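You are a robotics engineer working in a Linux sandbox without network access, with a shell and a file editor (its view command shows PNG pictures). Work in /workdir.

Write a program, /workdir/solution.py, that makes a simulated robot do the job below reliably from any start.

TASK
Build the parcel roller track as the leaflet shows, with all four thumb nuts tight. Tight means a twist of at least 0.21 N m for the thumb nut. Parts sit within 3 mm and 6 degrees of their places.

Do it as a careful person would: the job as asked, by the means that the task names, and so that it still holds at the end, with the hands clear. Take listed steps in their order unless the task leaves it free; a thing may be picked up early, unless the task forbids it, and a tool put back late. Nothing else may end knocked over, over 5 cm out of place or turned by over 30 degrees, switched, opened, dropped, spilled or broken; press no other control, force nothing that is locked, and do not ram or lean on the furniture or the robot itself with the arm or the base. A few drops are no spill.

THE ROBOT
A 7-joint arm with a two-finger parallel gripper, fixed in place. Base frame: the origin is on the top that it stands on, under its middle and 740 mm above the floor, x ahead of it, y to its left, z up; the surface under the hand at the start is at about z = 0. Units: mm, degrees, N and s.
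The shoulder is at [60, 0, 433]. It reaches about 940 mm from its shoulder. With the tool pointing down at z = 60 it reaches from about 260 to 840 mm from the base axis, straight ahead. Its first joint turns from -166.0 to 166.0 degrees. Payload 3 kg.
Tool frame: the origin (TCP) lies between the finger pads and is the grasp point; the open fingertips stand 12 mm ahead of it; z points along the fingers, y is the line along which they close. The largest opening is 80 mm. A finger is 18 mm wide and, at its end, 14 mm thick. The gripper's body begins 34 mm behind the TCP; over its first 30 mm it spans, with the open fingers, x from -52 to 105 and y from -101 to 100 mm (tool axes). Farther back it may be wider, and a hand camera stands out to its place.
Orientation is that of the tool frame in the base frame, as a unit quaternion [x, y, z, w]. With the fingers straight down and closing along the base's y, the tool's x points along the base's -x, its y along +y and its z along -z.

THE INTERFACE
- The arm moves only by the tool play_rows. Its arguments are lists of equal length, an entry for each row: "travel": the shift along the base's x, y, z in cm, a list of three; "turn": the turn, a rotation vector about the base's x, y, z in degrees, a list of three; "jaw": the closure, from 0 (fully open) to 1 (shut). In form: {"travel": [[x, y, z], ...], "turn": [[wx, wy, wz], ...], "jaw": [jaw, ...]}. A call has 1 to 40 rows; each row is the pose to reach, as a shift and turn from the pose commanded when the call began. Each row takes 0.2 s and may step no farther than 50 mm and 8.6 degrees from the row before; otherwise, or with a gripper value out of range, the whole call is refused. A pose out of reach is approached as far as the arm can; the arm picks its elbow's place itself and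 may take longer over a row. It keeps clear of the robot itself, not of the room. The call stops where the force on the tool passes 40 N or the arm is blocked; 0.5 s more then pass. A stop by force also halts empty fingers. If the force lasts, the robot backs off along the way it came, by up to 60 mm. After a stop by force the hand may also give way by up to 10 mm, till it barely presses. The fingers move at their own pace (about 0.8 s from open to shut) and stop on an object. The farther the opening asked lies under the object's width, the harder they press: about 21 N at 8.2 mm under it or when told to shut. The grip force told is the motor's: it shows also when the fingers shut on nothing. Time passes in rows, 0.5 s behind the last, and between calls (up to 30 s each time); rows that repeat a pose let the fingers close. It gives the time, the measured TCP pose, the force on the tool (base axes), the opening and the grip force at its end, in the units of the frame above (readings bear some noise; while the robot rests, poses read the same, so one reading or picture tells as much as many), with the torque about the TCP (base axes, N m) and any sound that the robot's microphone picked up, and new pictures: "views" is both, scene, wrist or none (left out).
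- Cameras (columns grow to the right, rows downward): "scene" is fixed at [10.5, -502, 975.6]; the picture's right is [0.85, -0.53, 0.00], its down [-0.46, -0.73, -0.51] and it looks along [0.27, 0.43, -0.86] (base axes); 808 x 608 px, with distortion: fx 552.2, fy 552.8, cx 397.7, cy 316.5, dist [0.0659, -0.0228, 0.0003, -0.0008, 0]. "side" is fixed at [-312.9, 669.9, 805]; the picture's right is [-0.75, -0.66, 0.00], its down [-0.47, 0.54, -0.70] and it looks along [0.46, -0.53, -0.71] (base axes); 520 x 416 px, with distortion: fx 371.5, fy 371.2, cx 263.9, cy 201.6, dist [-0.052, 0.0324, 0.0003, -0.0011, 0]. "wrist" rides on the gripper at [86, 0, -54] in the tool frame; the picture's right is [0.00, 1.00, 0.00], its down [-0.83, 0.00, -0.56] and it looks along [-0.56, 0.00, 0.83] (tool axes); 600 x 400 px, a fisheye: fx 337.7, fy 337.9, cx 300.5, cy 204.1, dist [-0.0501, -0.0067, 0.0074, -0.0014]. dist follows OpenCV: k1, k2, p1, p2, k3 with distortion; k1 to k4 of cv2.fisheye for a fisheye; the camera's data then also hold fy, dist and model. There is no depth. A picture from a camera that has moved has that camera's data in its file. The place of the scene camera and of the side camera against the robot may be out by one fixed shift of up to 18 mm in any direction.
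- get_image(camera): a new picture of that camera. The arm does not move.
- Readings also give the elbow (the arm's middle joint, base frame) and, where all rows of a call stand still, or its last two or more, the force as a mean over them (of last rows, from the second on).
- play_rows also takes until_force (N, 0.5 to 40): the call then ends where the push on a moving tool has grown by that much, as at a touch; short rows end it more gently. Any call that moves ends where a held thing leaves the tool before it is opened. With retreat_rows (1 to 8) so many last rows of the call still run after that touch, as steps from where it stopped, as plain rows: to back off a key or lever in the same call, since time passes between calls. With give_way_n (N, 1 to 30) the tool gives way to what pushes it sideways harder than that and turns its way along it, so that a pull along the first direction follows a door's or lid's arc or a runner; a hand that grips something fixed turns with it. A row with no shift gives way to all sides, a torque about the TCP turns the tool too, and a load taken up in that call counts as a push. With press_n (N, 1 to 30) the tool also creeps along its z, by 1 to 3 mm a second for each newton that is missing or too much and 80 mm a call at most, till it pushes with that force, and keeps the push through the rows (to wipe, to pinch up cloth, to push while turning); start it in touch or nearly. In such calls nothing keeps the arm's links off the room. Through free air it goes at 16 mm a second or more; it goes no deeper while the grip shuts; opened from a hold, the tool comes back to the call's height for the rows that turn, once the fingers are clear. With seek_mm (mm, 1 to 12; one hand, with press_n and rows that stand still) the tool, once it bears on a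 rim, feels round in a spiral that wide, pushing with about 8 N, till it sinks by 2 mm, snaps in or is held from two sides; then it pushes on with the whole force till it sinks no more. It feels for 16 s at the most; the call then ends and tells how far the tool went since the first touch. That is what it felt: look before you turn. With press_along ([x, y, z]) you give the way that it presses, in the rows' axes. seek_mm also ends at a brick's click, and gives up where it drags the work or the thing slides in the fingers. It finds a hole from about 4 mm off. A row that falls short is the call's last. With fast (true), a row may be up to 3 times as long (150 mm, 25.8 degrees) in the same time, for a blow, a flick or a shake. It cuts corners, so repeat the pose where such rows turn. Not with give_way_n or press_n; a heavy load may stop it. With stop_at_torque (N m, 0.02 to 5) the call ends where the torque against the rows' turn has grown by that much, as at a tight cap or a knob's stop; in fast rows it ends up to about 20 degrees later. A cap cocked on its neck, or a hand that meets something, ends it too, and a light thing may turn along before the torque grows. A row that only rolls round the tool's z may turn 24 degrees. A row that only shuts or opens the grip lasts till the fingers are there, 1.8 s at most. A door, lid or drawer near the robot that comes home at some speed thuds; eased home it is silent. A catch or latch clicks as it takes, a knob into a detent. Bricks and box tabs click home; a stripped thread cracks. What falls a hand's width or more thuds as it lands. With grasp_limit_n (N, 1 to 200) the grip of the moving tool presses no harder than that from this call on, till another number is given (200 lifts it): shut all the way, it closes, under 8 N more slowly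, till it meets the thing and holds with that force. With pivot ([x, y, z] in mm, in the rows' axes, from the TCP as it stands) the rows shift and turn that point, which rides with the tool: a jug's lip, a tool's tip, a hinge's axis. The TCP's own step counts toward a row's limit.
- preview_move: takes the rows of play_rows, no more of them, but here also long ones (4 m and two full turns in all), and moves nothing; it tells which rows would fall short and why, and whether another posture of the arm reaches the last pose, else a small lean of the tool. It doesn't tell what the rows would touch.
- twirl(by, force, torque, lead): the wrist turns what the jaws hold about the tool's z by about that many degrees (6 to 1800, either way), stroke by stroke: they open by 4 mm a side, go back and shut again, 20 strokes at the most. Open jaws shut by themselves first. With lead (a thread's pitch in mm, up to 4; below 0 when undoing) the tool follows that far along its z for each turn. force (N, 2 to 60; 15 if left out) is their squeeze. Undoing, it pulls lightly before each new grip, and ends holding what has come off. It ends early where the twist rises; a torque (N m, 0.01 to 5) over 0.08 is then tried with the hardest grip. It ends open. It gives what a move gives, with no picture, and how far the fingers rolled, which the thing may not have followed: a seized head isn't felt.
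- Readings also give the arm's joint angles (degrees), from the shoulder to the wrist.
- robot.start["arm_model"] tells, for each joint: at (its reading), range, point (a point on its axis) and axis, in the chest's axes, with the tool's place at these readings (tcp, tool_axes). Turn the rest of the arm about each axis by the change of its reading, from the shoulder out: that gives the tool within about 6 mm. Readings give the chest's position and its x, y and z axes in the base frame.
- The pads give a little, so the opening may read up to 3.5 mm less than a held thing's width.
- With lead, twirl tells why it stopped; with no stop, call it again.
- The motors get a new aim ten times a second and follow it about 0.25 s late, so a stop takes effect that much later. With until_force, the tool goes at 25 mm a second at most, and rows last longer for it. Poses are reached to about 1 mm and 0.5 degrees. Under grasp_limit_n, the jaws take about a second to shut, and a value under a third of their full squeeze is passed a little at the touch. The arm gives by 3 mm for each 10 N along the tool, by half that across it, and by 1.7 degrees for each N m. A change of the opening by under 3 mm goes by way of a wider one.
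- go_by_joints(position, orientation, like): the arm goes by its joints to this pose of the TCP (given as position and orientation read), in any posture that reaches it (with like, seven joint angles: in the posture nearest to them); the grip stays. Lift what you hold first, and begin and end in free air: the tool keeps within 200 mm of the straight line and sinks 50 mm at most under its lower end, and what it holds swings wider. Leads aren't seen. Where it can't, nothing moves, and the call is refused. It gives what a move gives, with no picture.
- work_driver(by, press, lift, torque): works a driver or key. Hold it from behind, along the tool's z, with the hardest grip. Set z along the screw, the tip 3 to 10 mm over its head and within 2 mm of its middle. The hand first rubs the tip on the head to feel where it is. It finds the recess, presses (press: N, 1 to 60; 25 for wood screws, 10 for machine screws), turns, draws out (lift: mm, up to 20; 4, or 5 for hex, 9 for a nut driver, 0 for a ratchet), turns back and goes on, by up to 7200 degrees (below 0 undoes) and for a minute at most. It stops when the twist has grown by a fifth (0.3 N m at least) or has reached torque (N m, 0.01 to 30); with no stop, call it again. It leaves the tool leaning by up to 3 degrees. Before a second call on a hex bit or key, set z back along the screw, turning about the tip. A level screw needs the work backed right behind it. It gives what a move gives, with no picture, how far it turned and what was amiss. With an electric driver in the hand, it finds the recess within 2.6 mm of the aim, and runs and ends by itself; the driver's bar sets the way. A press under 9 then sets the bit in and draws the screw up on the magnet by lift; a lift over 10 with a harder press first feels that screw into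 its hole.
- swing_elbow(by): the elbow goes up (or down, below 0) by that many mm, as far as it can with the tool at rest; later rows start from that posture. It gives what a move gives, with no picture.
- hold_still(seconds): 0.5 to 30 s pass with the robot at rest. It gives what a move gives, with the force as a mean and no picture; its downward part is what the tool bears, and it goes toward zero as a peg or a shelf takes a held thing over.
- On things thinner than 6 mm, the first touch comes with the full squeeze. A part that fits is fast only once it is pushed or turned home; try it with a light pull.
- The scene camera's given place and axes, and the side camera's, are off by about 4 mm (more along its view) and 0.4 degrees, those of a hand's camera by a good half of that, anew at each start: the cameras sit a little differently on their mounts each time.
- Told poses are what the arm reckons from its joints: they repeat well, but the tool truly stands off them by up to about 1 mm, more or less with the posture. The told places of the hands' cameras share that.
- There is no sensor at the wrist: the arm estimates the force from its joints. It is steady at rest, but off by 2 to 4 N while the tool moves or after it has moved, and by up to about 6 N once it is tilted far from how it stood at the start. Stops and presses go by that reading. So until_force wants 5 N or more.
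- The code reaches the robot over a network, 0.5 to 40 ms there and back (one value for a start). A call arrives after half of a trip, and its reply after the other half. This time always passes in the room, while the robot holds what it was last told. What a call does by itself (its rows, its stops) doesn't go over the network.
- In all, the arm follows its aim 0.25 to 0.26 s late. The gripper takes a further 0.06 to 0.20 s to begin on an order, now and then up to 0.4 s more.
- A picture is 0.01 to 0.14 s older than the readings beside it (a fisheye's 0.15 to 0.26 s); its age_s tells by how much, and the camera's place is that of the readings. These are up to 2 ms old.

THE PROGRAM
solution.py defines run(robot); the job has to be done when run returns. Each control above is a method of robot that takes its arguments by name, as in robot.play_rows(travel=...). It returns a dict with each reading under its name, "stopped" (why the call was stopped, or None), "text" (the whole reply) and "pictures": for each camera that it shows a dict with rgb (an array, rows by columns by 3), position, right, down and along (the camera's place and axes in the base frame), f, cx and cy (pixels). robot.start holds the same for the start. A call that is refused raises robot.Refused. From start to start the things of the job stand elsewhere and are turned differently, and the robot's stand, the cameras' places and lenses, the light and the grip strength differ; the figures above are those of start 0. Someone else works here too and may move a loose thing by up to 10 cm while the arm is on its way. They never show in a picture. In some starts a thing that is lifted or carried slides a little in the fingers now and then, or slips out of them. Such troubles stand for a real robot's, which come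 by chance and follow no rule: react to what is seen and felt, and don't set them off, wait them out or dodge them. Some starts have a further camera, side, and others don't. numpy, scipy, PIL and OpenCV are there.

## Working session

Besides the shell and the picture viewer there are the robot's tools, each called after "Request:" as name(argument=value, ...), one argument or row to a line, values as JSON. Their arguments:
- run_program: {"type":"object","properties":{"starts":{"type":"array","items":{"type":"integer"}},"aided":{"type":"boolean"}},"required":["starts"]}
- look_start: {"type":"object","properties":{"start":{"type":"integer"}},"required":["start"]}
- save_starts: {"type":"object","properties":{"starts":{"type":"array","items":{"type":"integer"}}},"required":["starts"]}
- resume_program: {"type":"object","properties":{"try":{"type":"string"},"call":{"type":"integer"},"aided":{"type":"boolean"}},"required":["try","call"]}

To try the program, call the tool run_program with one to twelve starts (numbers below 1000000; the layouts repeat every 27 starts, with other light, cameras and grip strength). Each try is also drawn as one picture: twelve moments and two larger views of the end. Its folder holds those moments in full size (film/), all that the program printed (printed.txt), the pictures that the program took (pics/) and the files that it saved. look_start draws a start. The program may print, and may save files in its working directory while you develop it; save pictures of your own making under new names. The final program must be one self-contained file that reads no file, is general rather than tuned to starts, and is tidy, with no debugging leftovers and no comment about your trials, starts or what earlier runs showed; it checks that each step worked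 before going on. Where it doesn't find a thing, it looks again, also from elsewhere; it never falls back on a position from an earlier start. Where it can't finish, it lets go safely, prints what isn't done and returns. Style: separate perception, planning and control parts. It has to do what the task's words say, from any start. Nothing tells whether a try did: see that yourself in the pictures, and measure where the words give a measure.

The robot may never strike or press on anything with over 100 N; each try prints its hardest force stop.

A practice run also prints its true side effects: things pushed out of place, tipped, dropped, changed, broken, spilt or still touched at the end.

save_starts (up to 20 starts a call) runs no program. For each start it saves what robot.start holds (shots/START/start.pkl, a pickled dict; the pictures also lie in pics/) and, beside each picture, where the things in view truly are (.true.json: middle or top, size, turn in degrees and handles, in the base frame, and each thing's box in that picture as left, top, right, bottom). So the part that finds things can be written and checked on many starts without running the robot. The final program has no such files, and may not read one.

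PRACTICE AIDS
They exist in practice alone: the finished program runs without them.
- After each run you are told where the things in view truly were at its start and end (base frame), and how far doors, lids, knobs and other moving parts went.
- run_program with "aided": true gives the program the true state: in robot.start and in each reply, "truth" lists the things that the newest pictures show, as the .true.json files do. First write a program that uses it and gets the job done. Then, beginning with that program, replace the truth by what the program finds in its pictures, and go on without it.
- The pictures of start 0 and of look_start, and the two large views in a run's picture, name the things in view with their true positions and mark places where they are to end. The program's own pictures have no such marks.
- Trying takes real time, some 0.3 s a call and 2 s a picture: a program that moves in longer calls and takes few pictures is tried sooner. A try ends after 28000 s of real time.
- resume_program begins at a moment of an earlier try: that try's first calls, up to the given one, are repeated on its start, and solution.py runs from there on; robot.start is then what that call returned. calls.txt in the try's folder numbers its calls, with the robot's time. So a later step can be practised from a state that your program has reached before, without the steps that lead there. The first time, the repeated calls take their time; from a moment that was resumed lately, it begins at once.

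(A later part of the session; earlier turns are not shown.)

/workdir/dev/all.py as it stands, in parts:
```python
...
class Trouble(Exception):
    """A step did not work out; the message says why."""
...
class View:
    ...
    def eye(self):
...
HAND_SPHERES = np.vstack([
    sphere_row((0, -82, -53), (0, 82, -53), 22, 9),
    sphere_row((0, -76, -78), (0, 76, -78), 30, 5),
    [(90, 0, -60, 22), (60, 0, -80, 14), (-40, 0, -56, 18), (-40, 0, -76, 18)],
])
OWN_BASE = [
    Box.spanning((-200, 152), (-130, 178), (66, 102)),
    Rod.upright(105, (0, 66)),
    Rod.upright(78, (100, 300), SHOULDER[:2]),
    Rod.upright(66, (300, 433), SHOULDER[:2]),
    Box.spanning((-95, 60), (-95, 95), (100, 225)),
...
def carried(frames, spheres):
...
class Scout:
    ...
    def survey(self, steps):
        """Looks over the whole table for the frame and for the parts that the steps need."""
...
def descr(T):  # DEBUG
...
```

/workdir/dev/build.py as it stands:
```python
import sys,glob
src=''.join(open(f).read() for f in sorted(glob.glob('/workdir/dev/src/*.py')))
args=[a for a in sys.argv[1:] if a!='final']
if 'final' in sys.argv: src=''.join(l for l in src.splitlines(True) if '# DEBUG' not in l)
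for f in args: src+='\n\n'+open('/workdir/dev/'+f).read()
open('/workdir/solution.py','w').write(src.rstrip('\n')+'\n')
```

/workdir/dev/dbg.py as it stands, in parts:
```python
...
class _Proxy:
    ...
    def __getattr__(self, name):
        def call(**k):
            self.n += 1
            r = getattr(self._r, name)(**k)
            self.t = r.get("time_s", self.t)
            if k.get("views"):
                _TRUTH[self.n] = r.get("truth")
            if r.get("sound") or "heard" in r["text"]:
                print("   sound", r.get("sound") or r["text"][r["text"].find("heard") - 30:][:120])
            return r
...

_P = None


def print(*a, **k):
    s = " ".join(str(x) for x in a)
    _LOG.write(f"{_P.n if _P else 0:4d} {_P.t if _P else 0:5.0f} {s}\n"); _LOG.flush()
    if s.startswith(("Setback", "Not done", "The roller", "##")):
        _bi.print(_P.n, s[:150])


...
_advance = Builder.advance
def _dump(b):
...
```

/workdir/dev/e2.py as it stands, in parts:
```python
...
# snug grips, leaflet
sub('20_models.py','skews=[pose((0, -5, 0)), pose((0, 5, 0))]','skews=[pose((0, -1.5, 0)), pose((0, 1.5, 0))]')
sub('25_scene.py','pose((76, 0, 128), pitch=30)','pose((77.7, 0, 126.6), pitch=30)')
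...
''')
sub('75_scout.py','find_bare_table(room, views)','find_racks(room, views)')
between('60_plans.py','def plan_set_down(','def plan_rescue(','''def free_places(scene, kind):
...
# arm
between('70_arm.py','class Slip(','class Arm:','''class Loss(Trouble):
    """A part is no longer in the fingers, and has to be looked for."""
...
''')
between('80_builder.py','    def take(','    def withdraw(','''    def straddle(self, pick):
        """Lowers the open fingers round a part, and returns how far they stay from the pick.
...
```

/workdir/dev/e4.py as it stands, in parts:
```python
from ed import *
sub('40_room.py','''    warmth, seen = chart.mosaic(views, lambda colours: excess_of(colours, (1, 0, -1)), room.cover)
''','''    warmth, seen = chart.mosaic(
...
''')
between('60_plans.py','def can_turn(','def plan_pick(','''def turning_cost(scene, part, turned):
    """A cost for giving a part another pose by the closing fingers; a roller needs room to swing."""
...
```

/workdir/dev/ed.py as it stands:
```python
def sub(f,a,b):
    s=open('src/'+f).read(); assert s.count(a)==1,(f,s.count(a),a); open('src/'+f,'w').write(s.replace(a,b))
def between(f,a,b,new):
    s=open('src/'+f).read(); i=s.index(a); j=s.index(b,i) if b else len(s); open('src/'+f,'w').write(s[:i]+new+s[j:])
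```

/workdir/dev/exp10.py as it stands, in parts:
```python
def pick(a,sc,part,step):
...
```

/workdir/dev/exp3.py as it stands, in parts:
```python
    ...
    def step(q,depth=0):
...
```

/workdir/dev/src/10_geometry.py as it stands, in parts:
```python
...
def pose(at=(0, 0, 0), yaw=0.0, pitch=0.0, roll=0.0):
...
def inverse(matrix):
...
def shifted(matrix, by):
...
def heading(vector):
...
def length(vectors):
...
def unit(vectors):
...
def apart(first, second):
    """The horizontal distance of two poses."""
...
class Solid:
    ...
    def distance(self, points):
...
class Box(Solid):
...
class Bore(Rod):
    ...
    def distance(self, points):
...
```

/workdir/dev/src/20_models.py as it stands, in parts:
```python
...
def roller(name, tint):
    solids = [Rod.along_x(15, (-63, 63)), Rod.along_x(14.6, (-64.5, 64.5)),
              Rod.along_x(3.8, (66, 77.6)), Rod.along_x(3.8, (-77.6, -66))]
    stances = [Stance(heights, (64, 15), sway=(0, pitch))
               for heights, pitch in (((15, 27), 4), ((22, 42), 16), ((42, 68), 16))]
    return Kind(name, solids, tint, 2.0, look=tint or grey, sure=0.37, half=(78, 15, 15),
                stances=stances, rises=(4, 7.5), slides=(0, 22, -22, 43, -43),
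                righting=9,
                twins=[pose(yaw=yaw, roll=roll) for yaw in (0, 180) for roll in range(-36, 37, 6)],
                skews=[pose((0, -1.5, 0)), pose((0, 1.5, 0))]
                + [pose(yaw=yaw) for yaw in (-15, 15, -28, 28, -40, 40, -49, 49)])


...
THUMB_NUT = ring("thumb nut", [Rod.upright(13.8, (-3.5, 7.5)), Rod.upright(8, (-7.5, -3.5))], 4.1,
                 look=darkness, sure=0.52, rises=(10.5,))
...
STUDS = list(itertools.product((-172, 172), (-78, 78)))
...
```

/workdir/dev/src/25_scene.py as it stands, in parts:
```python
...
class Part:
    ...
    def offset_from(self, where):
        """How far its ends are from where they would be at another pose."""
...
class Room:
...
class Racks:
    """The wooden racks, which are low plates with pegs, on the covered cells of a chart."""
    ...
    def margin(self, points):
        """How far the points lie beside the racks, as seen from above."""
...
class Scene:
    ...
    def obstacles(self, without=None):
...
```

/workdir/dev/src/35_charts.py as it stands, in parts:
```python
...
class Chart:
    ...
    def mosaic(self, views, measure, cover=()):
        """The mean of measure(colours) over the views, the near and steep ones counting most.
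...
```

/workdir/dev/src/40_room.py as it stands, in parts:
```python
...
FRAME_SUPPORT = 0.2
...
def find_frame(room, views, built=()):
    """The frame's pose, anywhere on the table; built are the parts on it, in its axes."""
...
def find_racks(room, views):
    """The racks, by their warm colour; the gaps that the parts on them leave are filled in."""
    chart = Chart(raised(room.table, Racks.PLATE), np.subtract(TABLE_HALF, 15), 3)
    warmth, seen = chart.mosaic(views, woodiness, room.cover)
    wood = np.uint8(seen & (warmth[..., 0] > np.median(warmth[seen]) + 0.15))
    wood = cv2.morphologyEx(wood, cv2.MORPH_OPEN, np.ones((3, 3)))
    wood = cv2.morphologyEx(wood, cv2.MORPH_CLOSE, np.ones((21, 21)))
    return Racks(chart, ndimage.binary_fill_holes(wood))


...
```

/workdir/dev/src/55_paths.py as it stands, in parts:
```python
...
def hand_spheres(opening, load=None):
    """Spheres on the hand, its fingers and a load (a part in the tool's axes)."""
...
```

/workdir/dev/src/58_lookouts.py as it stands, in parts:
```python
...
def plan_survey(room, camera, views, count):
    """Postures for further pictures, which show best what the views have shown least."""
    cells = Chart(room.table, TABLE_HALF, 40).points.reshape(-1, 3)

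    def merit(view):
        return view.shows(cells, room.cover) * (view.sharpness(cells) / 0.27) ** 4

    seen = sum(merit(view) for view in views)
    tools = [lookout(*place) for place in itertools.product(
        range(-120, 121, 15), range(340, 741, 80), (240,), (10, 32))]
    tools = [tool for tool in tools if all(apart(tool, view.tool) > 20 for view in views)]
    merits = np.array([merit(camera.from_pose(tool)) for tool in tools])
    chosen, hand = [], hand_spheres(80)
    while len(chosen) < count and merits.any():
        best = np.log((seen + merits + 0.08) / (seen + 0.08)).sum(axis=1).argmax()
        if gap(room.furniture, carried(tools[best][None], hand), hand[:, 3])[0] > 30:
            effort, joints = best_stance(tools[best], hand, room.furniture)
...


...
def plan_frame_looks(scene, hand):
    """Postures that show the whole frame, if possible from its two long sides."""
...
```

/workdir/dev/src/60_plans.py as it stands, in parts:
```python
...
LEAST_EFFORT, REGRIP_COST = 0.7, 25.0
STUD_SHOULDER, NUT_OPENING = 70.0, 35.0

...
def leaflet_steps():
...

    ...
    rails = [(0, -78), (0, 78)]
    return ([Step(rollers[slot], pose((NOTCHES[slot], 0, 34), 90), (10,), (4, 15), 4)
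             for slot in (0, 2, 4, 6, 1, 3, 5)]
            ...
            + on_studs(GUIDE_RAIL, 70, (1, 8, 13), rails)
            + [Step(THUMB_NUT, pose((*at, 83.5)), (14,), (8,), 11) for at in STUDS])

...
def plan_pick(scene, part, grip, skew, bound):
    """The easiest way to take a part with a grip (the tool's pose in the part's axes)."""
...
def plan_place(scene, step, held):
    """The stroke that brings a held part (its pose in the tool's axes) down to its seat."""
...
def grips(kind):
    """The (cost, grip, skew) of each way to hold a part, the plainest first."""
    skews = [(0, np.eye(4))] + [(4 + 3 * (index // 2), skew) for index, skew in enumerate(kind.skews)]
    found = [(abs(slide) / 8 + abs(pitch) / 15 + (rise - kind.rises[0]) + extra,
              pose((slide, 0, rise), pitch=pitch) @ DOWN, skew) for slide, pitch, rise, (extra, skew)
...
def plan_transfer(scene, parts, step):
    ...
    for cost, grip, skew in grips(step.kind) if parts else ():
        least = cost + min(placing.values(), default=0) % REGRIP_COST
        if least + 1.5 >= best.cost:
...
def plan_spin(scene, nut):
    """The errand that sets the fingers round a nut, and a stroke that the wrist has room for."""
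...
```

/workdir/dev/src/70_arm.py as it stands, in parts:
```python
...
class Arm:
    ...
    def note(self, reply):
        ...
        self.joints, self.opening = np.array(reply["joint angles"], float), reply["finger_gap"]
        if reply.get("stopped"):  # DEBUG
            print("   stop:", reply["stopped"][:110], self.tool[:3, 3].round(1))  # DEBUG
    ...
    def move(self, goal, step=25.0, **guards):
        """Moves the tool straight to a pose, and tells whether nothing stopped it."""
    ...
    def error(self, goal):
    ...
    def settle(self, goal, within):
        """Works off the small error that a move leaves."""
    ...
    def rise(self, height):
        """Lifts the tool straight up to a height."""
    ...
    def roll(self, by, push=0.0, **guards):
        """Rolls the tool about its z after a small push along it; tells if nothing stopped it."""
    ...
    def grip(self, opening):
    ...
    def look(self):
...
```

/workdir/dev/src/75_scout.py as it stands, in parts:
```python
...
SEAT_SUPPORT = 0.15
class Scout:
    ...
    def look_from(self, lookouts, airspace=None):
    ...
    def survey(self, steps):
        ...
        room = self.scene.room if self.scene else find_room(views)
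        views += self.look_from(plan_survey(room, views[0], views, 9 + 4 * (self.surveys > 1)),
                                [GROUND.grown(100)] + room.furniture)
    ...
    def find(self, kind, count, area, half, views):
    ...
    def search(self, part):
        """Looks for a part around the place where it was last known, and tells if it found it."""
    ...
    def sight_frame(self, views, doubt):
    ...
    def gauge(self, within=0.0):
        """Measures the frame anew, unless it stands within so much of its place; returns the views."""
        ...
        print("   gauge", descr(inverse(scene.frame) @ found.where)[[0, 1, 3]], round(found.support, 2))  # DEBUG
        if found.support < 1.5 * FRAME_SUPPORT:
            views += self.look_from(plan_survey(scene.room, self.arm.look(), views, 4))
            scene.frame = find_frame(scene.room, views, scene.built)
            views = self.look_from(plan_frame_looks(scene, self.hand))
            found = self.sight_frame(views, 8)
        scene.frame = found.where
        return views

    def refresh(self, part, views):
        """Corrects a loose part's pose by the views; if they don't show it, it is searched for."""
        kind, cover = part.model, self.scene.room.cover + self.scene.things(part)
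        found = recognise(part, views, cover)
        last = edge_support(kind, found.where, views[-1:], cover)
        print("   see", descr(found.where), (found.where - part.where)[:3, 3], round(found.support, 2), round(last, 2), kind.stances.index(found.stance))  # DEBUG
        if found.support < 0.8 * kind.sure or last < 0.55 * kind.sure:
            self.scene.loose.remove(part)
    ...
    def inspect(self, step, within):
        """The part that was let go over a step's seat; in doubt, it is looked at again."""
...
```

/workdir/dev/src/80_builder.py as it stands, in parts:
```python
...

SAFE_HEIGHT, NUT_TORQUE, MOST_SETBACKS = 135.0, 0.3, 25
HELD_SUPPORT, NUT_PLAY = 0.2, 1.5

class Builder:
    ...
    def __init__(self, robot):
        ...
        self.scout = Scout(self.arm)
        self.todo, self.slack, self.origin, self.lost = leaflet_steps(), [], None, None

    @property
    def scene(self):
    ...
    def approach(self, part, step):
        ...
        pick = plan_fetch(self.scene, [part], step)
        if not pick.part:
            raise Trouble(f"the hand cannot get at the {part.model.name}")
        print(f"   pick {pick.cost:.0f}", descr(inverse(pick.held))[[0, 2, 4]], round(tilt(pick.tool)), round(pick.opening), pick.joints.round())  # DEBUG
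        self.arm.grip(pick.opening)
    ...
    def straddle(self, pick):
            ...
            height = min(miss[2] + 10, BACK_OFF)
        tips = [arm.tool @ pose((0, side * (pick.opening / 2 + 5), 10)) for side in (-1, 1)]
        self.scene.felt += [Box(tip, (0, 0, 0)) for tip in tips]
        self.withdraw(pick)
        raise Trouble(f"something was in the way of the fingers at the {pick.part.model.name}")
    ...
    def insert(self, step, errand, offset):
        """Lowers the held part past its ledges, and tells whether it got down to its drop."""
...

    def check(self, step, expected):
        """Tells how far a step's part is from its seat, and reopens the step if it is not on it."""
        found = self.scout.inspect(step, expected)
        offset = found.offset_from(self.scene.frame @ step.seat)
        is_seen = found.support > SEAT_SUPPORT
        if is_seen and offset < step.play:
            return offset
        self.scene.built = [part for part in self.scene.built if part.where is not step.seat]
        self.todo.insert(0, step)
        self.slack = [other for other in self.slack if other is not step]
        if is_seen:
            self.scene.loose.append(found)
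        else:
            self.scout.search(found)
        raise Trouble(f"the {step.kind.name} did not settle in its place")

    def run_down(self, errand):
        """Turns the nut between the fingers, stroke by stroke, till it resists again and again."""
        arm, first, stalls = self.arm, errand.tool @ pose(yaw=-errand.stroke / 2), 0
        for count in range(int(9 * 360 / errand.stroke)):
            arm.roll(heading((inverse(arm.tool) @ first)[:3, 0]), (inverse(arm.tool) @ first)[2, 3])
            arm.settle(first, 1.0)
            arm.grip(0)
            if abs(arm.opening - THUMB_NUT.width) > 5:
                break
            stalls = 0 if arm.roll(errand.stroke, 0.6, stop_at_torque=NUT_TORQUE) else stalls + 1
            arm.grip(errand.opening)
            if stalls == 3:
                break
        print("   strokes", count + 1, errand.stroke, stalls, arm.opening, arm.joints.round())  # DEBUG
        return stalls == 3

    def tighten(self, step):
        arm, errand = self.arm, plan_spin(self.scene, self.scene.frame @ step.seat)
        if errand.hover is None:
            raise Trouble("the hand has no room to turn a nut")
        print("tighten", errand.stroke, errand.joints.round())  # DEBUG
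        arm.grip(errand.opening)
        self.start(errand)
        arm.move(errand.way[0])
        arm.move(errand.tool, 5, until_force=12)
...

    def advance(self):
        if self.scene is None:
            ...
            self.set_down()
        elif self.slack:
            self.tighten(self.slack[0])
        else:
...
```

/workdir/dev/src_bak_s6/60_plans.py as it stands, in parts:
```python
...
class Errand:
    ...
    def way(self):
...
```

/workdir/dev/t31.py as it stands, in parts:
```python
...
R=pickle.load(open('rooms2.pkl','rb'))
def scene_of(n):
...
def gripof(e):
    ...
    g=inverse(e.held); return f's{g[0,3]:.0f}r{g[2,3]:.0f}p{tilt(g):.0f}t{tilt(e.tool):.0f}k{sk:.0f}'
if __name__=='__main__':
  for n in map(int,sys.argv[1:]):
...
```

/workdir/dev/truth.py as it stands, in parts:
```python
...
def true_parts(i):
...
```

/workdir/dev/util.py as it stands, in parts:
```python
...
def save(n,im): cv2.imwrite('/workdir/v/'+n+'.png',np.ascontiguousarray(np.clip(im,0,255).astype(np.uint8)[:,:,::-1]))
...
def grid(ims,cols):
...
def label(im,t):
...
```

```bash
cd /workdir/dev; cat > t65.py <<'E'
from t31 import *
ims=[]
for L in (0,2,4,8,13,17,20,23,24,26):
    _,vs=survey(54+L); room=Room(*R[54+L][:2]); rk=find_racks(room,vs)
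    m,_=rk.chart.mosaic(vs,lambda c:c,room.cover)
    m[np.abs(rk.margin(rk.chart.points)-1.5)<1]=(255,0,255); ims.append(label(m,L))
save('a',grid(ims,5))
E
OMP_NUM_THREADS=1 python3 t65.py; (OMP_NUM_THREADS=1 timeout 550 python3 t31.py 2 24 8 4 11 > o1.txt &  OMP_NUM_THREADS=1 timeout 550 python3 t31.py 13 14 20 12 5 23 26 > o2.txt; wait); cat o1.txt o2.txt
```

```text
2 7 27s-22r8p0t13k0 14 25s-0r4p24t25k40 22s-0r4p0t0k0 25s-0r4p0t0k0 27s-0r4p0t5k0 6 10 9 2 2 10 4 6 2 1/120(2) 1/120(2) 8/60(9) 4/120(5) 38s
24 1 1 4 44s43r8p0t6k15 23s-0r4p0t0k0 24s-0r4p0t2k0 21s-0r4p0t0k0 15s0r19p12t22k18 5 17s-0r6p0t12k10 2 3 6 3 1 2 1/120(2) 4/120(2) 9/120(5) 10/120(2) 39s
8 1 1 5 5 24s-0r4p0t1k0 21s-0r4p0t1k0 61s0r7p24t27k49 4 8 10 2 3 7 4 5 2 1/120(2) 1/120(2) 5/120(6) 13/120(3) 24s
4 1 1 12 20s-0r4p24t24k15 24s-0r4p0t1k0 24s-0r4p0t1k0 23s-0r4p0t1k0 4 7 6 1 1 5 3 6 2 1/120(2) 1/120(2) 4/120(6) 3/120(3) 19s
11 1 1 4 11 24s-0r4p0t1k0 22s-0r4p0t2k0 23s43r8p12t13k0 5 9 10 1 1 7 7 5 2 1/120(2) 3/120(2) 7/90(7) 7/120(4) 22s
13 1 3 3 43s0r8p12t13k15 23s-0r4p0t0k0 24s-0r4p0t0k0 22s-0r4p0t0k0 8 6 7 1 1 5 4 3 2 1/120(2) 1/120(2) 6/120(6) 4/120(4) 41s
14 1 2 3 46s-0r7p31t32k49 22s-0r4p0t6k0 23s-0r4p0t1k0 23s-0r4p0t1k0 5 5 6 1 2 6 6 5 3 1/120(2) 1/120(2) 4/120(5) 1/120(2) 26s
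20 1 2 6 6 25s-0r4p0t1k0 16 31s0r8p0t24k0 4 8 10 1 1 9 4 4 1 1/120(2) 1/120(2) 5/90(7) 4/120(3) 21s
12 1 1 5 7 24s-0r4p0t3k0 24s-0r4p0t4k0 23s-0r4p0t3k0 16s0r19p12t22k18 5 8 1 2 6 4 4 3 1/120(2) 1/120(2) 6/120(5) 5/120(3) 19s
5 1 2 4 12 23s-0r4p0t1k0 24s-0r4p0t0k0 24s-0r4p0t0k0 6 16 9 1 1 12 7 13 3 1/120(2) 1/120(2) 11/30(21) 6/120(5) 42s
23 1 3 4 12 24s-0r4p0t1k0 21s-0r4p0t1k0 26s-0r4p0t6k0 5 11 33s-0r6p0t16k10 1 1 6 [spacer [ 216. -221.    8.] rescue 15 down 5 plain 1] 6 7 1/120(2) 1/120(2) 6/120(6) 4/120(4) 30s
26 4 7 5 12 26s-0r4p0t1k0 27s-0r4p0t1k0 25s-0r4p0t1k0 5 14 18s65r6p12t15k0 4 1 4 1 9 [guide rail [ 411. -347.   15.] rescue 15 down 14 plain 1] 4/120(5) 1/120(2) 4/120(5) 1/120(2) 32s
```

View /workdir/v/a.png

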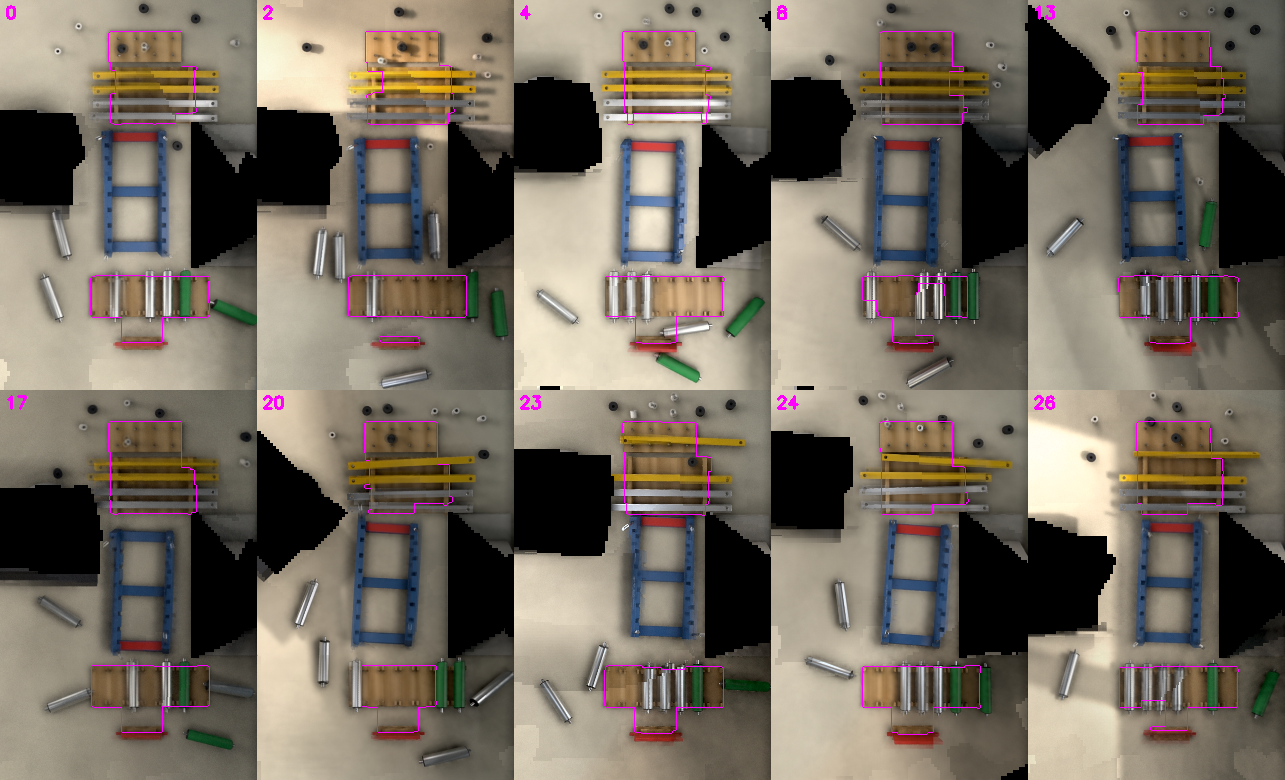

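```bash
cd /workdir/dev; cat > e.py <<'E'
from ed import *
sub('40_room.py','np.ones((21, 21))','np.ones((15, 23))')
sub('60_plans.py','(10,), (4, 15), 4)','(10,), (4, 17.5), 4)')
sub('60_plans.py','least = cost + min(placing.values(), default=0) % REGRIP_COST','least = cost + min(min(placing.values(), default=0), 8)')
E
python3 e.py; cat > t66.py <<'E'
from t31 import *
def report(sc,e):
    H=hand_spheres(e.opening); ob=sc.obstacles(e.part); W=np.array(e.way); C=carried(W,H)
    out=[]; hs=np.where(np.arange(len(H))<len(HAND_SPHERES),Racks.PEGS,Racks.PLATE)
    for i,s in enumerate(ob+[None]):
        d=(s.distance(C) if s else sc.racks.distance(C,hs))-H[:,3]
        if d.min()<4: k=np.unravel_index(d.argmin(),d.shape); out.append(f"{['gnd','wall','sill','t1','t2','leaf'][i] if i<6 else 'rack' if s is None else i}:{d.min():.1f}({'H' if k[1]<len(HAND_SPHERES) else 'f'})")
    return ' '.join(out)
def best(sc,p,top=4,lim=70):
    res=[]; st=leaflet_steps()[0]
    for c,g,sk in grips(p.model):
        if c>lim: break
        e=plan_pick(sc,p,g,sk,lim-c)
        if e.cost<np.inf:
            res.append((e.cost+c,c,e,sk,g)); res.sort(key=lambda r:r[0]); res=res[:top]
            if len(res)==top: lim=res[-1][0]
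    for tot,c,e,sk,g in res: print('  ',round(tot),round(c),gripof(e),round(e.opening),report(sc,e),e.joints.round(),'place',round(min(99,plan_place(sc,st,e.held).cost)))
if __name__=='__main__':
  for a in sys.argv[1:]:
    L,x,y=map(int,a.split(',')); sc=scene_of(54+L)
    p=min([p for p in sc.loose if p.model.is_roller],key=lambda p:length(p.where[:2,3]-(x,y)))
    sc.loose=[q for q in sc.loose if q is p or not q.model.is_roller]
    print(L,descr(p.where)); best(sc,p)
E
(OMP_NUM_THREADS=1 timeout 550 python3 t66.py 2,630,504 2,438,267 24,550,656 > o1.txt &  OMP_NUM_THREADS=1 timeout 550 python3 t66.py 8,385,772 13,621,-8 14,400,800 > o2.txt; wait); cat o1.txt o2.txt; python3 -c "
from truth import *
for L in (14,8,20): print(L,[p.where[:3,3].round().tolist() for p in true_parts(L) if p.model.is_roller])"
```

```text
2 [630.   504.    15.    83.96  -0.76  -0.01]
   21 15 s-0r4p24t25k40 62 gnd:0.7(f) wall:3.1(H) [  54.   58.  -11.   93.   19.    6. -194.] place 3
   22 15 s-0r4p31t32k40 62 wall:3.1(H) [  38.   58.    3.   97.   -1.   -6. -184.] place 4
   23 16 s-0r4p38t39k40 62  [  37.   60.    4.  100.   -2.  -17. -184.] place 99
   23 18 s0r8p24t25k40 62 wall:3.3(H) [  54.   57.  -11.   93.   19.    6. -194.] place 2
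2 [438.   267.    15.    87.42  -3.59   0.01]
   15 8 s0r8p0t13k0 32 leaf:1.1(H) 7:-0.0(f) [ 49.  30. -11. 148.   0.  -9. -47.] place 1
   17 10 s22r8p0t13k0 32 leaf:0.9(H) 7:0.7(f) [ 52.  31. -12. 146.   1.  -7. -46.] place 1
   18 10 s-22r8p0t13k0 32 leaf:0.9(H) 7:0.7(f) [ 56.  32.  -6. 142.  49.  -5.  94.] place 1
   20 8 s0r8p12t15k0 32 gnd:3.6(f) leaf:0.2(H) 7:-0.6(f) [ 72.  33. -28. 143.   2.   6. -40.] place 1
24 [550.   655.    15.    88.78  -0.21   0.01]
   44 16 s43r8p0t6k15 42 leaf:-0.0(H) rack:-1.2(f) [  45.   71.   13.   55.  -23.   54. -191.] place 0
   48 9 s43r8p0t12k0 36 leaf:-3.4(H) rack:-4.0(f) [  39.   69.   23.   64.  -42.   48. -194.] place 0
   50 13 s43r8p0t12k0 32 leaf:-3.3(H) rack:-3.6(f) [  34.   71.   31.   64.  -51.   51. -191.] place 0
   50 13 s43r8p0t12k0 32 leaf:-3.4(H) rack:-3.6(f) [  39.   69.   23.   64.  -43.   48. -194.] place 0
8 [385.   772.    15.   155.26  -0.71  -0.01]
   48 21 s0r7p24t27k49 75 gnd:-1.5(f) 27:-2.4(H) rack:0.8(H) [ 67.  68.   0.  68.  21.  18. -60.] place 2
   48 27 s-43r8p31t31k49 75 gnd:2.0(f) 27:-1.8(H) [  65.   69.   -0.   66.  -42.   22. -101.] place 3
   52 26 s-43r8p24t26k49 75 gnd:-2.9(f) 27:2.9(H) [  65.   68.   -2.   69.  -16.   18. -122.] place 2
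13 [621.    -8.    15.    54.61  -0.29  -0.  ]
   25 17 s22r4p12t14k40 62 gnd:1.4(f) leaf:0.8(H) 7:0.3(H) 12:0.4(H) [  8.  38.  -5. 129.   1.   0. -12.] place 1
   26 20 s22r8p12t14k40 62 leaf:2.9(H) 7:3.8(H) 12:0.3(H) [  8.  37.  -6. 129.   3.   1. -14.] place 1
   32 12 s0r8p24t24k15 42 leaf:-2.0(H) 7:0.0(H) [  7.  40.  -1. 114. -39.  38. -29.] place 2
   32 20 s43r8p24t25k28 51 leaf:-0.6(H) 7:1.0(H) [-10.  41.  10. 132.  -2. -17. -29.] place 2
14 [410.   600.    23.    90.15  -1.07   0.  ]
   2 0 s-0r4p0t1k0 36  [  37.   57.   27.   88.  -33.   42. -192.] place 1
   2 1 s-0r4p12t11k0 36  [ 61.  59.   1.  74.  -7.  57. -24.] place 1
   3 3 s22r4p0t1k0 36  [ 61.  55.  -0.  84.   1.  40. -30.] place 1
   3 1 s-0r4p12t11k0 36  [  45.   62.   23.   73.  -30.   61. -194.] place 1
14 [[74.0, 623.0, 15.0], [147.0, 755.0, 15.0], [17.0, 349.0, 15.0], [360.0, 600.0, 23.0], [460.0, 600.0, 23.0], [410.0, 600.0, 23.0], [577.0, 662.0, 15.0]]
8 [[210.0, 550.0, 23.0], [385.0, 772.0, 15.0], [119.0, 358.0, 15.0], [360.0, 550.0, 23.0], [460.0, 550.0, 23.0], [410.0, 550.0, 23.0], [510.0, 550.0, 23.0]]
20 [[537.0, 240.0, 23.0], [256.0, 173.0, 15.0], [415.0, 259.0, 15.0], [870.0, 201.0, 15.0], [714.0, 63.0, 23.0], [824.0, -34.0, 15.0], [750.0, 28.0, 23.0]]
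```

```bash
cd /workdir/dev; cat > e.py <<'E'
from ed import *
sub('20_models.py','rises=(4, 7.5), slides=(0, 22, -22, 43, -43)','rises=(4, 7.5, 11), slides=(0, 22, -22, 43, -43)')
sub('60_plans.py','+ (rise - kind.rises[0]) + extra','+ (rise - kind.rises[0]) ** 2 / 3.5 + extra')
sub('80_builder.py','''        tips = [arm.tool @ pose((0, side * (pick.opening / 2 + 5), 10)) for side in (-1, 1)]
        self.scene.felt += [Box(tip, (0, 0, 0)) for tip in tips]
''','''        self.scene.felt += [Box(arm.tool @ pose((0, side * (pick.opening / 2 + 7), 20)), (5, 4, 8))
                            for side in (-1, 1)]
''')
sub('80_builder.py','''        if not pick.part:
            raise Trouble(f"the hand''','''        if not pick.part:
            self.scene.felt = []
            raise Trouble(f"the hand''')
E
python3 e.py; (OMP_NUM_THREADS=1 timeout 550 python3 t66.py 24,550,656 20,870,201 20,824,-34 4,600,520 > o1.txt &  OMP_NUM_THREADS=1 timeout 550 python3 t66.py 8,385,772 14,577,662 11,600,600 > o2.txt; wait); cat o1.txt o2.txt; cat tgt.py
```

```text
24 [550.   655.    15.    88.78  -0.21   0.01]
   29 17 s22r11p0t12k0 36 rack:-0.5(f) [  39.   74.   29.   55.  -47.   54. -194.] place 0
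   31 21 s22r11p0t12k0 32 rack:-0.1(f) [  39.   74.   28.   56.  -46.   53. -194.] place 0
   34 15 s0r11p12t17k0 36 rack:-1.7(f) [  31.   74.   36.   64.  -55.   40. -191.] place 1
   36 19 s0r11p12t17k0 32 rack:-1.3(f) [  31.   74.   35.   64.  -55.   39. -191.] place 1
20 [870.   201.    15.   121.1    0.23   0.  ]
   21 8 s0r8p0t24k0 32 gnd:-1.0(f) [12. 68.  2. 68. 16. 22. 58.] place 1
   21 14 s0r11p0t24k0 36 gnd:1.5(f) [  12.   67.    2.   69.   16.   22. -122.] place 1
   22 4 s0r8p0t24k0 36 gnd:-1.7(f) [  12.   68.    1.   68.   16.   22. -122.] place 1
   22 8 s0r8p0t24k0 32 gnd:-1.0(f) [  13.   69.    1.   67.   16.   22. -122.] place 1
20 [824.   -34.    15.    95.95  -0.68  -0.  ]
   5 1 s-0r4p12t13k0 36 gnd:2.6(f) [  8.  63. -11.  74.  -2.  37. -90.] place 1
   6 1 s-0r4p12t11k0 36  [ -0.  67.   1.  63. -16.  50.  94.] place 1
   6 2 s-0r4p24t23k0 36  [  5.  68.  -3.  62. -26.  52. -76.] place 2
   6 2 s-0r4p24t23k0 36  [  7.  68.  -7.  62. -22.  52. 103.] place 2
4 [596.   611.    15.   131.47  -0.26   0.01]
   11 4 s0r8p0t18k0 36 gnd:1.2(f) rack:2.2(H) [ 49.  65.   0.  71.  -5.  26. -78.] place 1
   12 4 s0r8p12t21k0 36 gnd:-0.0(f) rack:1.2(H) [ 51.  67.   1.  66. -27.  34. -58.] place 1
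   13 6 s-22r8p0t18k0 36 gnd:1.3(f) rack:2.3(H) [ 53.  66.  -3.  70.  -1.  27. 102.] place 1
   13 6 s22r8p0t18k0 36 gnd:1.3(f) rack:2.3(H) [ 53.  66.  -3.  70.  -1.  27. -78.] place 1
8 [385.   772.    15.   155.26  -0.71  -0.01]
   41 32 s0r11p24t27k49 75 gnd:2.0(f) 27:0.2(H) rack:3.0(H) [ 67.  68.   0.  69.  21.  18. -60.] place 1
   45 37 s-43r11p24t26k49 75 gnd:0.6(f) [  64.   68.   -0.   69.  -19.   18. -121.] place 2
   46 34 s-43r11p24t26k40 62 gnd:2.0(f) 27:-0.3(H) [  67.   68.   -3.   67.  -23.   22. -107.] place 2
   47 37 s-43r11p31t31k49 75 27:1.5(H) [  65.   69.   -0.   67.  -42.   22. -101.] place 3
14 [577.   662.    15.   150.13   0.48  -0.  ]
   33 24 s43r7p31t32k40 62 gnd:3.5(f) [ 60.  69.  -4.  66. -39.  25. -96.] place 99
   35 21 s43r4p38t39k40 62 gnd:-0.0(f) rack:0.9(H) [ 72.  72. -21.  68. -32.  18. -90.] place 99
   35 27 s43r7p31t32k49 75 gnd:2.9(f) [  61.   68.   -8.   70.  -31.   17. -110.] place 99
   36 24 s43r8p38t39k40 62 gnd:3.5(f) rack:3.5(H) [ 74.  72. -24.  70. -27.  17. -94.] place 99
11 [602.   558.    15.   120.1   -0.99   0.  ]
   6 0 s-0r4p0t12k0 36 gnd:0.7(f) [ 48.  62.  -3.  76.  -0.  31. -72.] place 1
   7 1 s-0r4p12t13k0 36 gnd:2.6(f) [ 48.  69.   1.  58. -17.  52. -60.] place 1
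   8 3 s22r4p0t12k0 36 gnd:1.1(f) [ 48.  63.   0.  73.  -5.  32. -68.] place 1
   8 4 s0r8p0t12k0 36  [ 49.  61.  -3.  76.  -0.  31. -72.] place 1
def _build(self):
    self.scout.survey(self.todo)
    hard = []
    for part in self.scene.loose:
        step = next(s for s in self.todo if s.kind is part.model)
        pick = plan_fetch(self.scene, [part], step)
        near_base = min(s.distance(part.where[:3, 3] * (1, 1, 0) + (0, 0, 80)) for s in OWN_BASE) < 60
        if pick.cost > 13.5 or part.stance is not part.model.stances[0] or near_base:
            hard.append((self.todo.index(step), -min(pick.cost, 99), part))
    hard = [h for h in sorted(hard, key=lambda h: h[1])[:3]]
    for _, cost, part in sorted(hard, key=lambda h: h[0]):
        kind = part.model
        print("## case", kind.name, part.where[:3, 3].round(), round(-cost))
        where, trouble = part.where[:3, 3], None
        for attempt in range(4):
            try:
                if trouble:
                    self.recover()
                trouble = None
                if self.arm.load:
                    self.set_down(); where = self.scene.loose[-1].where[:3, 3]
                _STATES[_P.n] = _enc([self.scene, self.todo, self.slack, self.arm.load, self.arm.joints]); _dump(self)
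                part = min((p for p in self.scene.loose if p.model is kind), key=lambda p: length(p.where[:3, 3] - where))
                step = next(s for s in self.todo if s.kind is kind)
                self.take(self.approach(part, step))
                if kind.is_ring or kind is GUIDE_RAIL:
                    if self.carry(step) is None:
                        raise Trouble("regrip")
                    self.set_down()
                else:
                    if self.deliver(step) is None:
                        raise Trouble("regrip")
                    self.todo.remove(step); self.scene.built.append(Part(step.kind, step.seat)); self.check(step, 0.8 * step.play)
                print("## ok"); break
            except (Trouble, self.arm.robot.Refused) as error:
                print(f"Setback: {error}."); trouble = error; self.lost = getattr(error, "part", self.lost)
        if self.arm.load:
            self.set_down()
        self.arm.rise(SAFE_HEIGHT)
    self.todo = []


Builder.build = _build
```

```bash
cd /workdir/dev; cat > e.py <<'E'
from ed import *
between('80_builder.py','    def check(self','    def advance','''    def check(self, step, expected):
        """Tells how high a step's part stands over its seat; if it is not on it, the step reopens."""
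        found, seat = self.scout.inspect(step, expected), self.scene.frame @ step.seat
        is_seen = found.support > SEAT_SUPPORT
        if is_seen and found.offset_from(seat) < step.play:
            return found.where[2, 3] - seat[2, 3]
        self.scene.built = [part for part in self.scene.built if part.where is not step.seat]
        self.todo.insert(0, step)
        self.slack = [other for other in self.slack if other is not step]
        if is_seen:
            self.scene.loose.append(found)
        else:
            self.scout.search(found)
        raise Trouble(f"the {step.kind.name} did not settle in its place")

    def reach_stud(self, top):
        """Sets the open fingers round the top of a stud, and returns the errand that led there."""
        arm, errand = self.arm, plan_spin(self.scene, top)
        if errand.hover is None:
            raise Trouble("the hand has no room at a stud")
        print("stud", errand.stroke, errand.joints.round())  # DEBUG
        arm.grip(errand.opening)
        self.start(errand)
        arm.move(errand.way[0])
        arm.move(errand.tool, 5, until_force=12)
        if arm.error(errand.tool) > 3:
            self.scene.failed.append(errand.tool)
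            self.leave_stud(errand)
            self.scout.gauge()
            raise Trouble("the fingers did not get round a stud")
        return errand

    def leave_stud(self, errand):
        self.arm.grip(errand.opening)
        self.arm.roll(heading((inverse(self.arm.tool) @ errand.tool)[:3, 0]))
        self.arm.rise(errand.way[0][2, 3])
        self.arm.move(errand.hover)

    def draw_frame_out(self, top, shift):
        """Pulls the frame by one of its studs."""
        self.pulls += 1
        errand = self.reach_stud(top)
        self.arm.grip(0)
        self.arm.move(shifted(self.arm.tool, shift), 4)
        self.leave_stud(errand)
        self.scout.relocate([])

    def run_down(self, errand):
        """Turns the nut between the fingers, stroke by stroke, till it resists again and again."""
        arm, first, stalls = self.arm, errand.tool @ pose(yaw=-errand.stroke / 2), []
        while len(stalls) < MOST_TURNS * 360 / errand.stroke and sum(stalls[-4:]) < 3:
            back = inverse(arm.tool) @ first
            arm.roll(heading(back[:3, 0]), back[2, 3])
            arm.settle(first, 1.0)
            arm.grip(0)
            if abs(arm.opening - THUMB_NUT.width) > 5:
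                break
            start = arm.tool  # DEBUG
            stalls.append(not arm.roll(errand.stroke, 0.6, stop_at_torque=NUT_TORQUE))
            print("   stroke", round(heading((inverse(start) @ arm.tool)[:3, 0])), stalls[-1], arm.opening, arm.last["gripper_force"], arm.last["ft_torque"][2]) if len(stalls) < 3 or stalls[-1] else 0  # DEBUG
            arm.grip(errand.opening)
        print("   strokes", errand.stroke, "".join(".x"[s] for s in stalls), arm.opening, arm.joints.round())  # DEBUG
        return sum(stalls[-4:]) == 3

    def tighten(self, step):
        errand = self.reach_stud(self.scene.frame @ step.seat)
        has_stalled = self.run_down(errand)
        self.leave_stud(errand)
        if self.check(step, NUT_PLAY) > NUT_PLAY or not has_stalled:
            raise Trouble("a nut is not tight yet")
        self.slack.remove(step)

''')
sub('80_builder.py','''        elif self.slack:
''','''        elif self.pulls < MOST_PULLS and plan_pull(self.scene):
            self.draw_frame_out(*plan_pull(self.scene))
        elif self.slack:
''')
sub('80_builder.py','''SAFE_HEIGHT, NUT_TORQUE, MOST_SETBACKS = 135.0, 0.3, 25
HELD_SUPPORT, NUT_PLAY = 0.2, 1.5''','''SAFE_HEIGHT, HELD_SUPPORT = 135.0, 0.2
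NUT_TORQUE, NUT_PLAY = 0.24, 1.5
MOST_SETBACKS, MOST_TURNS, MOST_PULLS = 25, 9, 3''')
sub('80_builder.py','''        self.todo, self.slack, self.origin, self.lost = leaflet_steps(), [], None, None
''','''        self.todo, self.slack = leaflet_steps(), []
        self.origin, self.lost, self.pulls = None, None, 0
''')
sub('70_arm.py','''        if reply.get("stopped"):  # DEBUG''','''        self.last = reply  # DEBUG
        if reply.get("stopped") and "torque grew" not in reply["stopped"]:  # DEBUG''')
sub('75_scout.py','''        if found.support < 1.5 * FRAME_SUPPORT:
            views += self.look_from(plan_survey(scene.room, self.arm.look(), views, 4))
            scene.frame = find_frame(scene.room, views, scene.built)
            views = self.look_from(plan_frame_looks(scene, self.hand))
            found = self.sight_frame(views, 8)
        scene.frame = found.where
        return views
''','''        if found.support < 1.5 * FRAME_SUPPORT:
            return self.relocate(views)
        scene.frame = found.where
        return views

    def relocate(self, views):
        """Finds the frame again after it has moved, and returns the last views of it."""
        scene = self.scene
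        views = views + self.look_from(plan_survey(scene.room, self.arm.look(), views, 5))
        scene.frame = find_frame(scene.room, views, scene.built)
        views = self.look_from(plan_frame_looks(scene, self.hand))
        scene.frame = self.sight_frame(views, 8).where
        print("   relocate", descr(scene.frame))  # DEBUG
        return views
''')
open('src/60_plans.py','a').write('''def plan_pull(scene):
    """If a stud is too near the robot's plate for the fingers: the stud beside it, and a shift."""
    plate, seats = OWN_BASE[0], [scene.frame @ pose((*stud, NUT_SEAT)) for stud in STUDS]
    gaps = [plate.distance(seat[:3, 3]) for seat in seats]
    nearest = seats[int(np.argmin(gaps))]
    if min(gaps) > 40:
        return None
    away = unit((plate.distance(nearest[:3, 3] + np.eye(3)) - min(gaps)) * (1, 1, 0))
    return sorted(seats, key=lambda seat: apart(seat, nearest))[1], away * min(54 - min(gaps), 35)


''')
sub('60_plans.py','STUD_SHOULDER, NUT_OPENING = 70.0, 35.0','STUD_SHOULDER, NUT_SEAT, NUT_OPENING = 70.0, 83.5, 35.0')
sub('60_plans.py','pose((*at, 83.5))','pose((*at, NUT_SEAT))')
E
python3 e.py; tail -30 src/60_plans.py | head -22; sed -n '/def plan_survey/,/return sorted/p' src/58_lookouts.py | head -12
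```

```text
def plan_spin(scene, nut):
    """The errand that sets the fingers round a nut, and a stroke that the wrist has room for."""
    hand, best, errands = hand_spheres(NUT_OPENING), Errand(), []
    tools = np.array([pose(nut[:3, 3] + (0, 0, THUMB_NUT.rises[0]), yaw) @ DOWN for yaw in range(0, 360, 5)])
    centres = carried(tools, hand)
    room = np.minimum(gap(OWN_BASE, centres, hand[:, 3]), gap(scene.room.furniture, centres, hand[:, 3]) - 6)
    for index, stroke in itertools.product(range(len(tools)), (120, 90, 60, 30)):
        least = room.take(index + np.arange(-stroke // 10, stroke // 10 + 1), mode="wrap").min()
        if least > 0 and (stroke == 30 or index % 3 == 0):
            errands.append(Errand(240 / stroke + shortfall(least, 14) / 2, sinking_way(tools[index], 40),
                                  opening=NUT_OPENING, stroke=stroke))
    for errand in sorted(errands, key=lambda errand: errand.cost):
        if errand.cost + LEAST_EFFORT < best.cost:
            errand = staged(errand, hand, scene)
            if errand.hover is not None and np.abs(errand.joints[6] - JOINT_RANGE[6]).min() > errand.stroke / 2 + 15:
                best = cheapest(best, errand)
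    return best


def plan_pull(scene):
    """If a stud is too near the robot's plate for the fingers: the stud beside it, and a shift."""
    plate, seats = OWN_BASE[0], [scene.frame @ pose((*stud, NUT_SEAT)) for stud in STUDS]
def plan_survey(room, camera, views, count):
    """Postures for further pictures, which show best what the views have shown least."""
    cells = Chart(room.table, TABLE_HALF, 40).points.reshape(-1, 3)

    def merit(view):
        return view.shows(cells, room.cover) * (view.sharpness(cells) / 0.27) ** 4

    seen = sum(merit(view) for view in views)
    tools = [lookout(*place) for place in itertools.product(
        range(-120, 121, 15), range(340, 741, 80), (240,), (10, 32))]
    tools = [tool for tool in tools if all(apart(tool, view.tool) > 20 for view in views)]
    merits = np.array([merit(camera.from_pose(tool)) for tool in tools])
```

```bash
cd /workdir/dev; cat > e.py <<'E'
from ed import *
sub('58_lookouts.py','def plan_survey(room, camera, views, count):','def plan_survey(room, camera, views, count, hand):')
sub('58_lookouts.py','    chosen, hand = [], hand_spheres(80)\n','    chosen = []\n')
sub('75_scout.py','9 + 4 * (self.surveys > 1)),','9 + 4 * (self.surveys > 1), self.hand),')
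sub('75_scout.py','self.arm.look(), views, 5))','self.arm.look(), views, 5, self.hand))')
s=open('tgt.py').read()
s=s.replace("    hard = []\n","    if plan_pull(self.scene):\n        print('## pull', plan_pull(self.scene)[1]); self.draw_frame_out(*plan_pull(self.scene)); print('## frame', descr(self.scene.frame))\n    hard = []\n")
s=s.replace("[:3]]","[:2]]")
open('tgt.py','w').write(s)
s=open('dbg.py').read()
s=s.replace('''    _dump(self)
    _advance(self)''','''    _dump(self)
    if _P.t > 2700 or len(_SETBACKS) > 9:
        raise KeyboardInterrupt
    _advance(self)''').replace('''    if s.startswith(("Setback", "Not''','''    if s.startswith("Setback"):
        _SETBACKS.append(s)
    if s.startswith(("Setback", "Not''').replace("_P = None\n","_P = None; _SETBACKS = []\n")
s=s.replace('''print("   sound", r.get("sound") or r["text"][r["text"].find("heard") - 30:][:120])''','''print("   sound", r.get("sound") or r["text"][r["text"].find("heard"):][:40].split("\\n")[0])''')
open('dbg.py','w').write(s)
E
python3 e.py; python3 build.py dbg.py tgt.py; python3 -m pyflakes /workdir/solution.py; python3 -c "import ast;ast.parse(open('/workdir/solution.py').read())"
```

```text
python3.13: No module named pyflakes
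```

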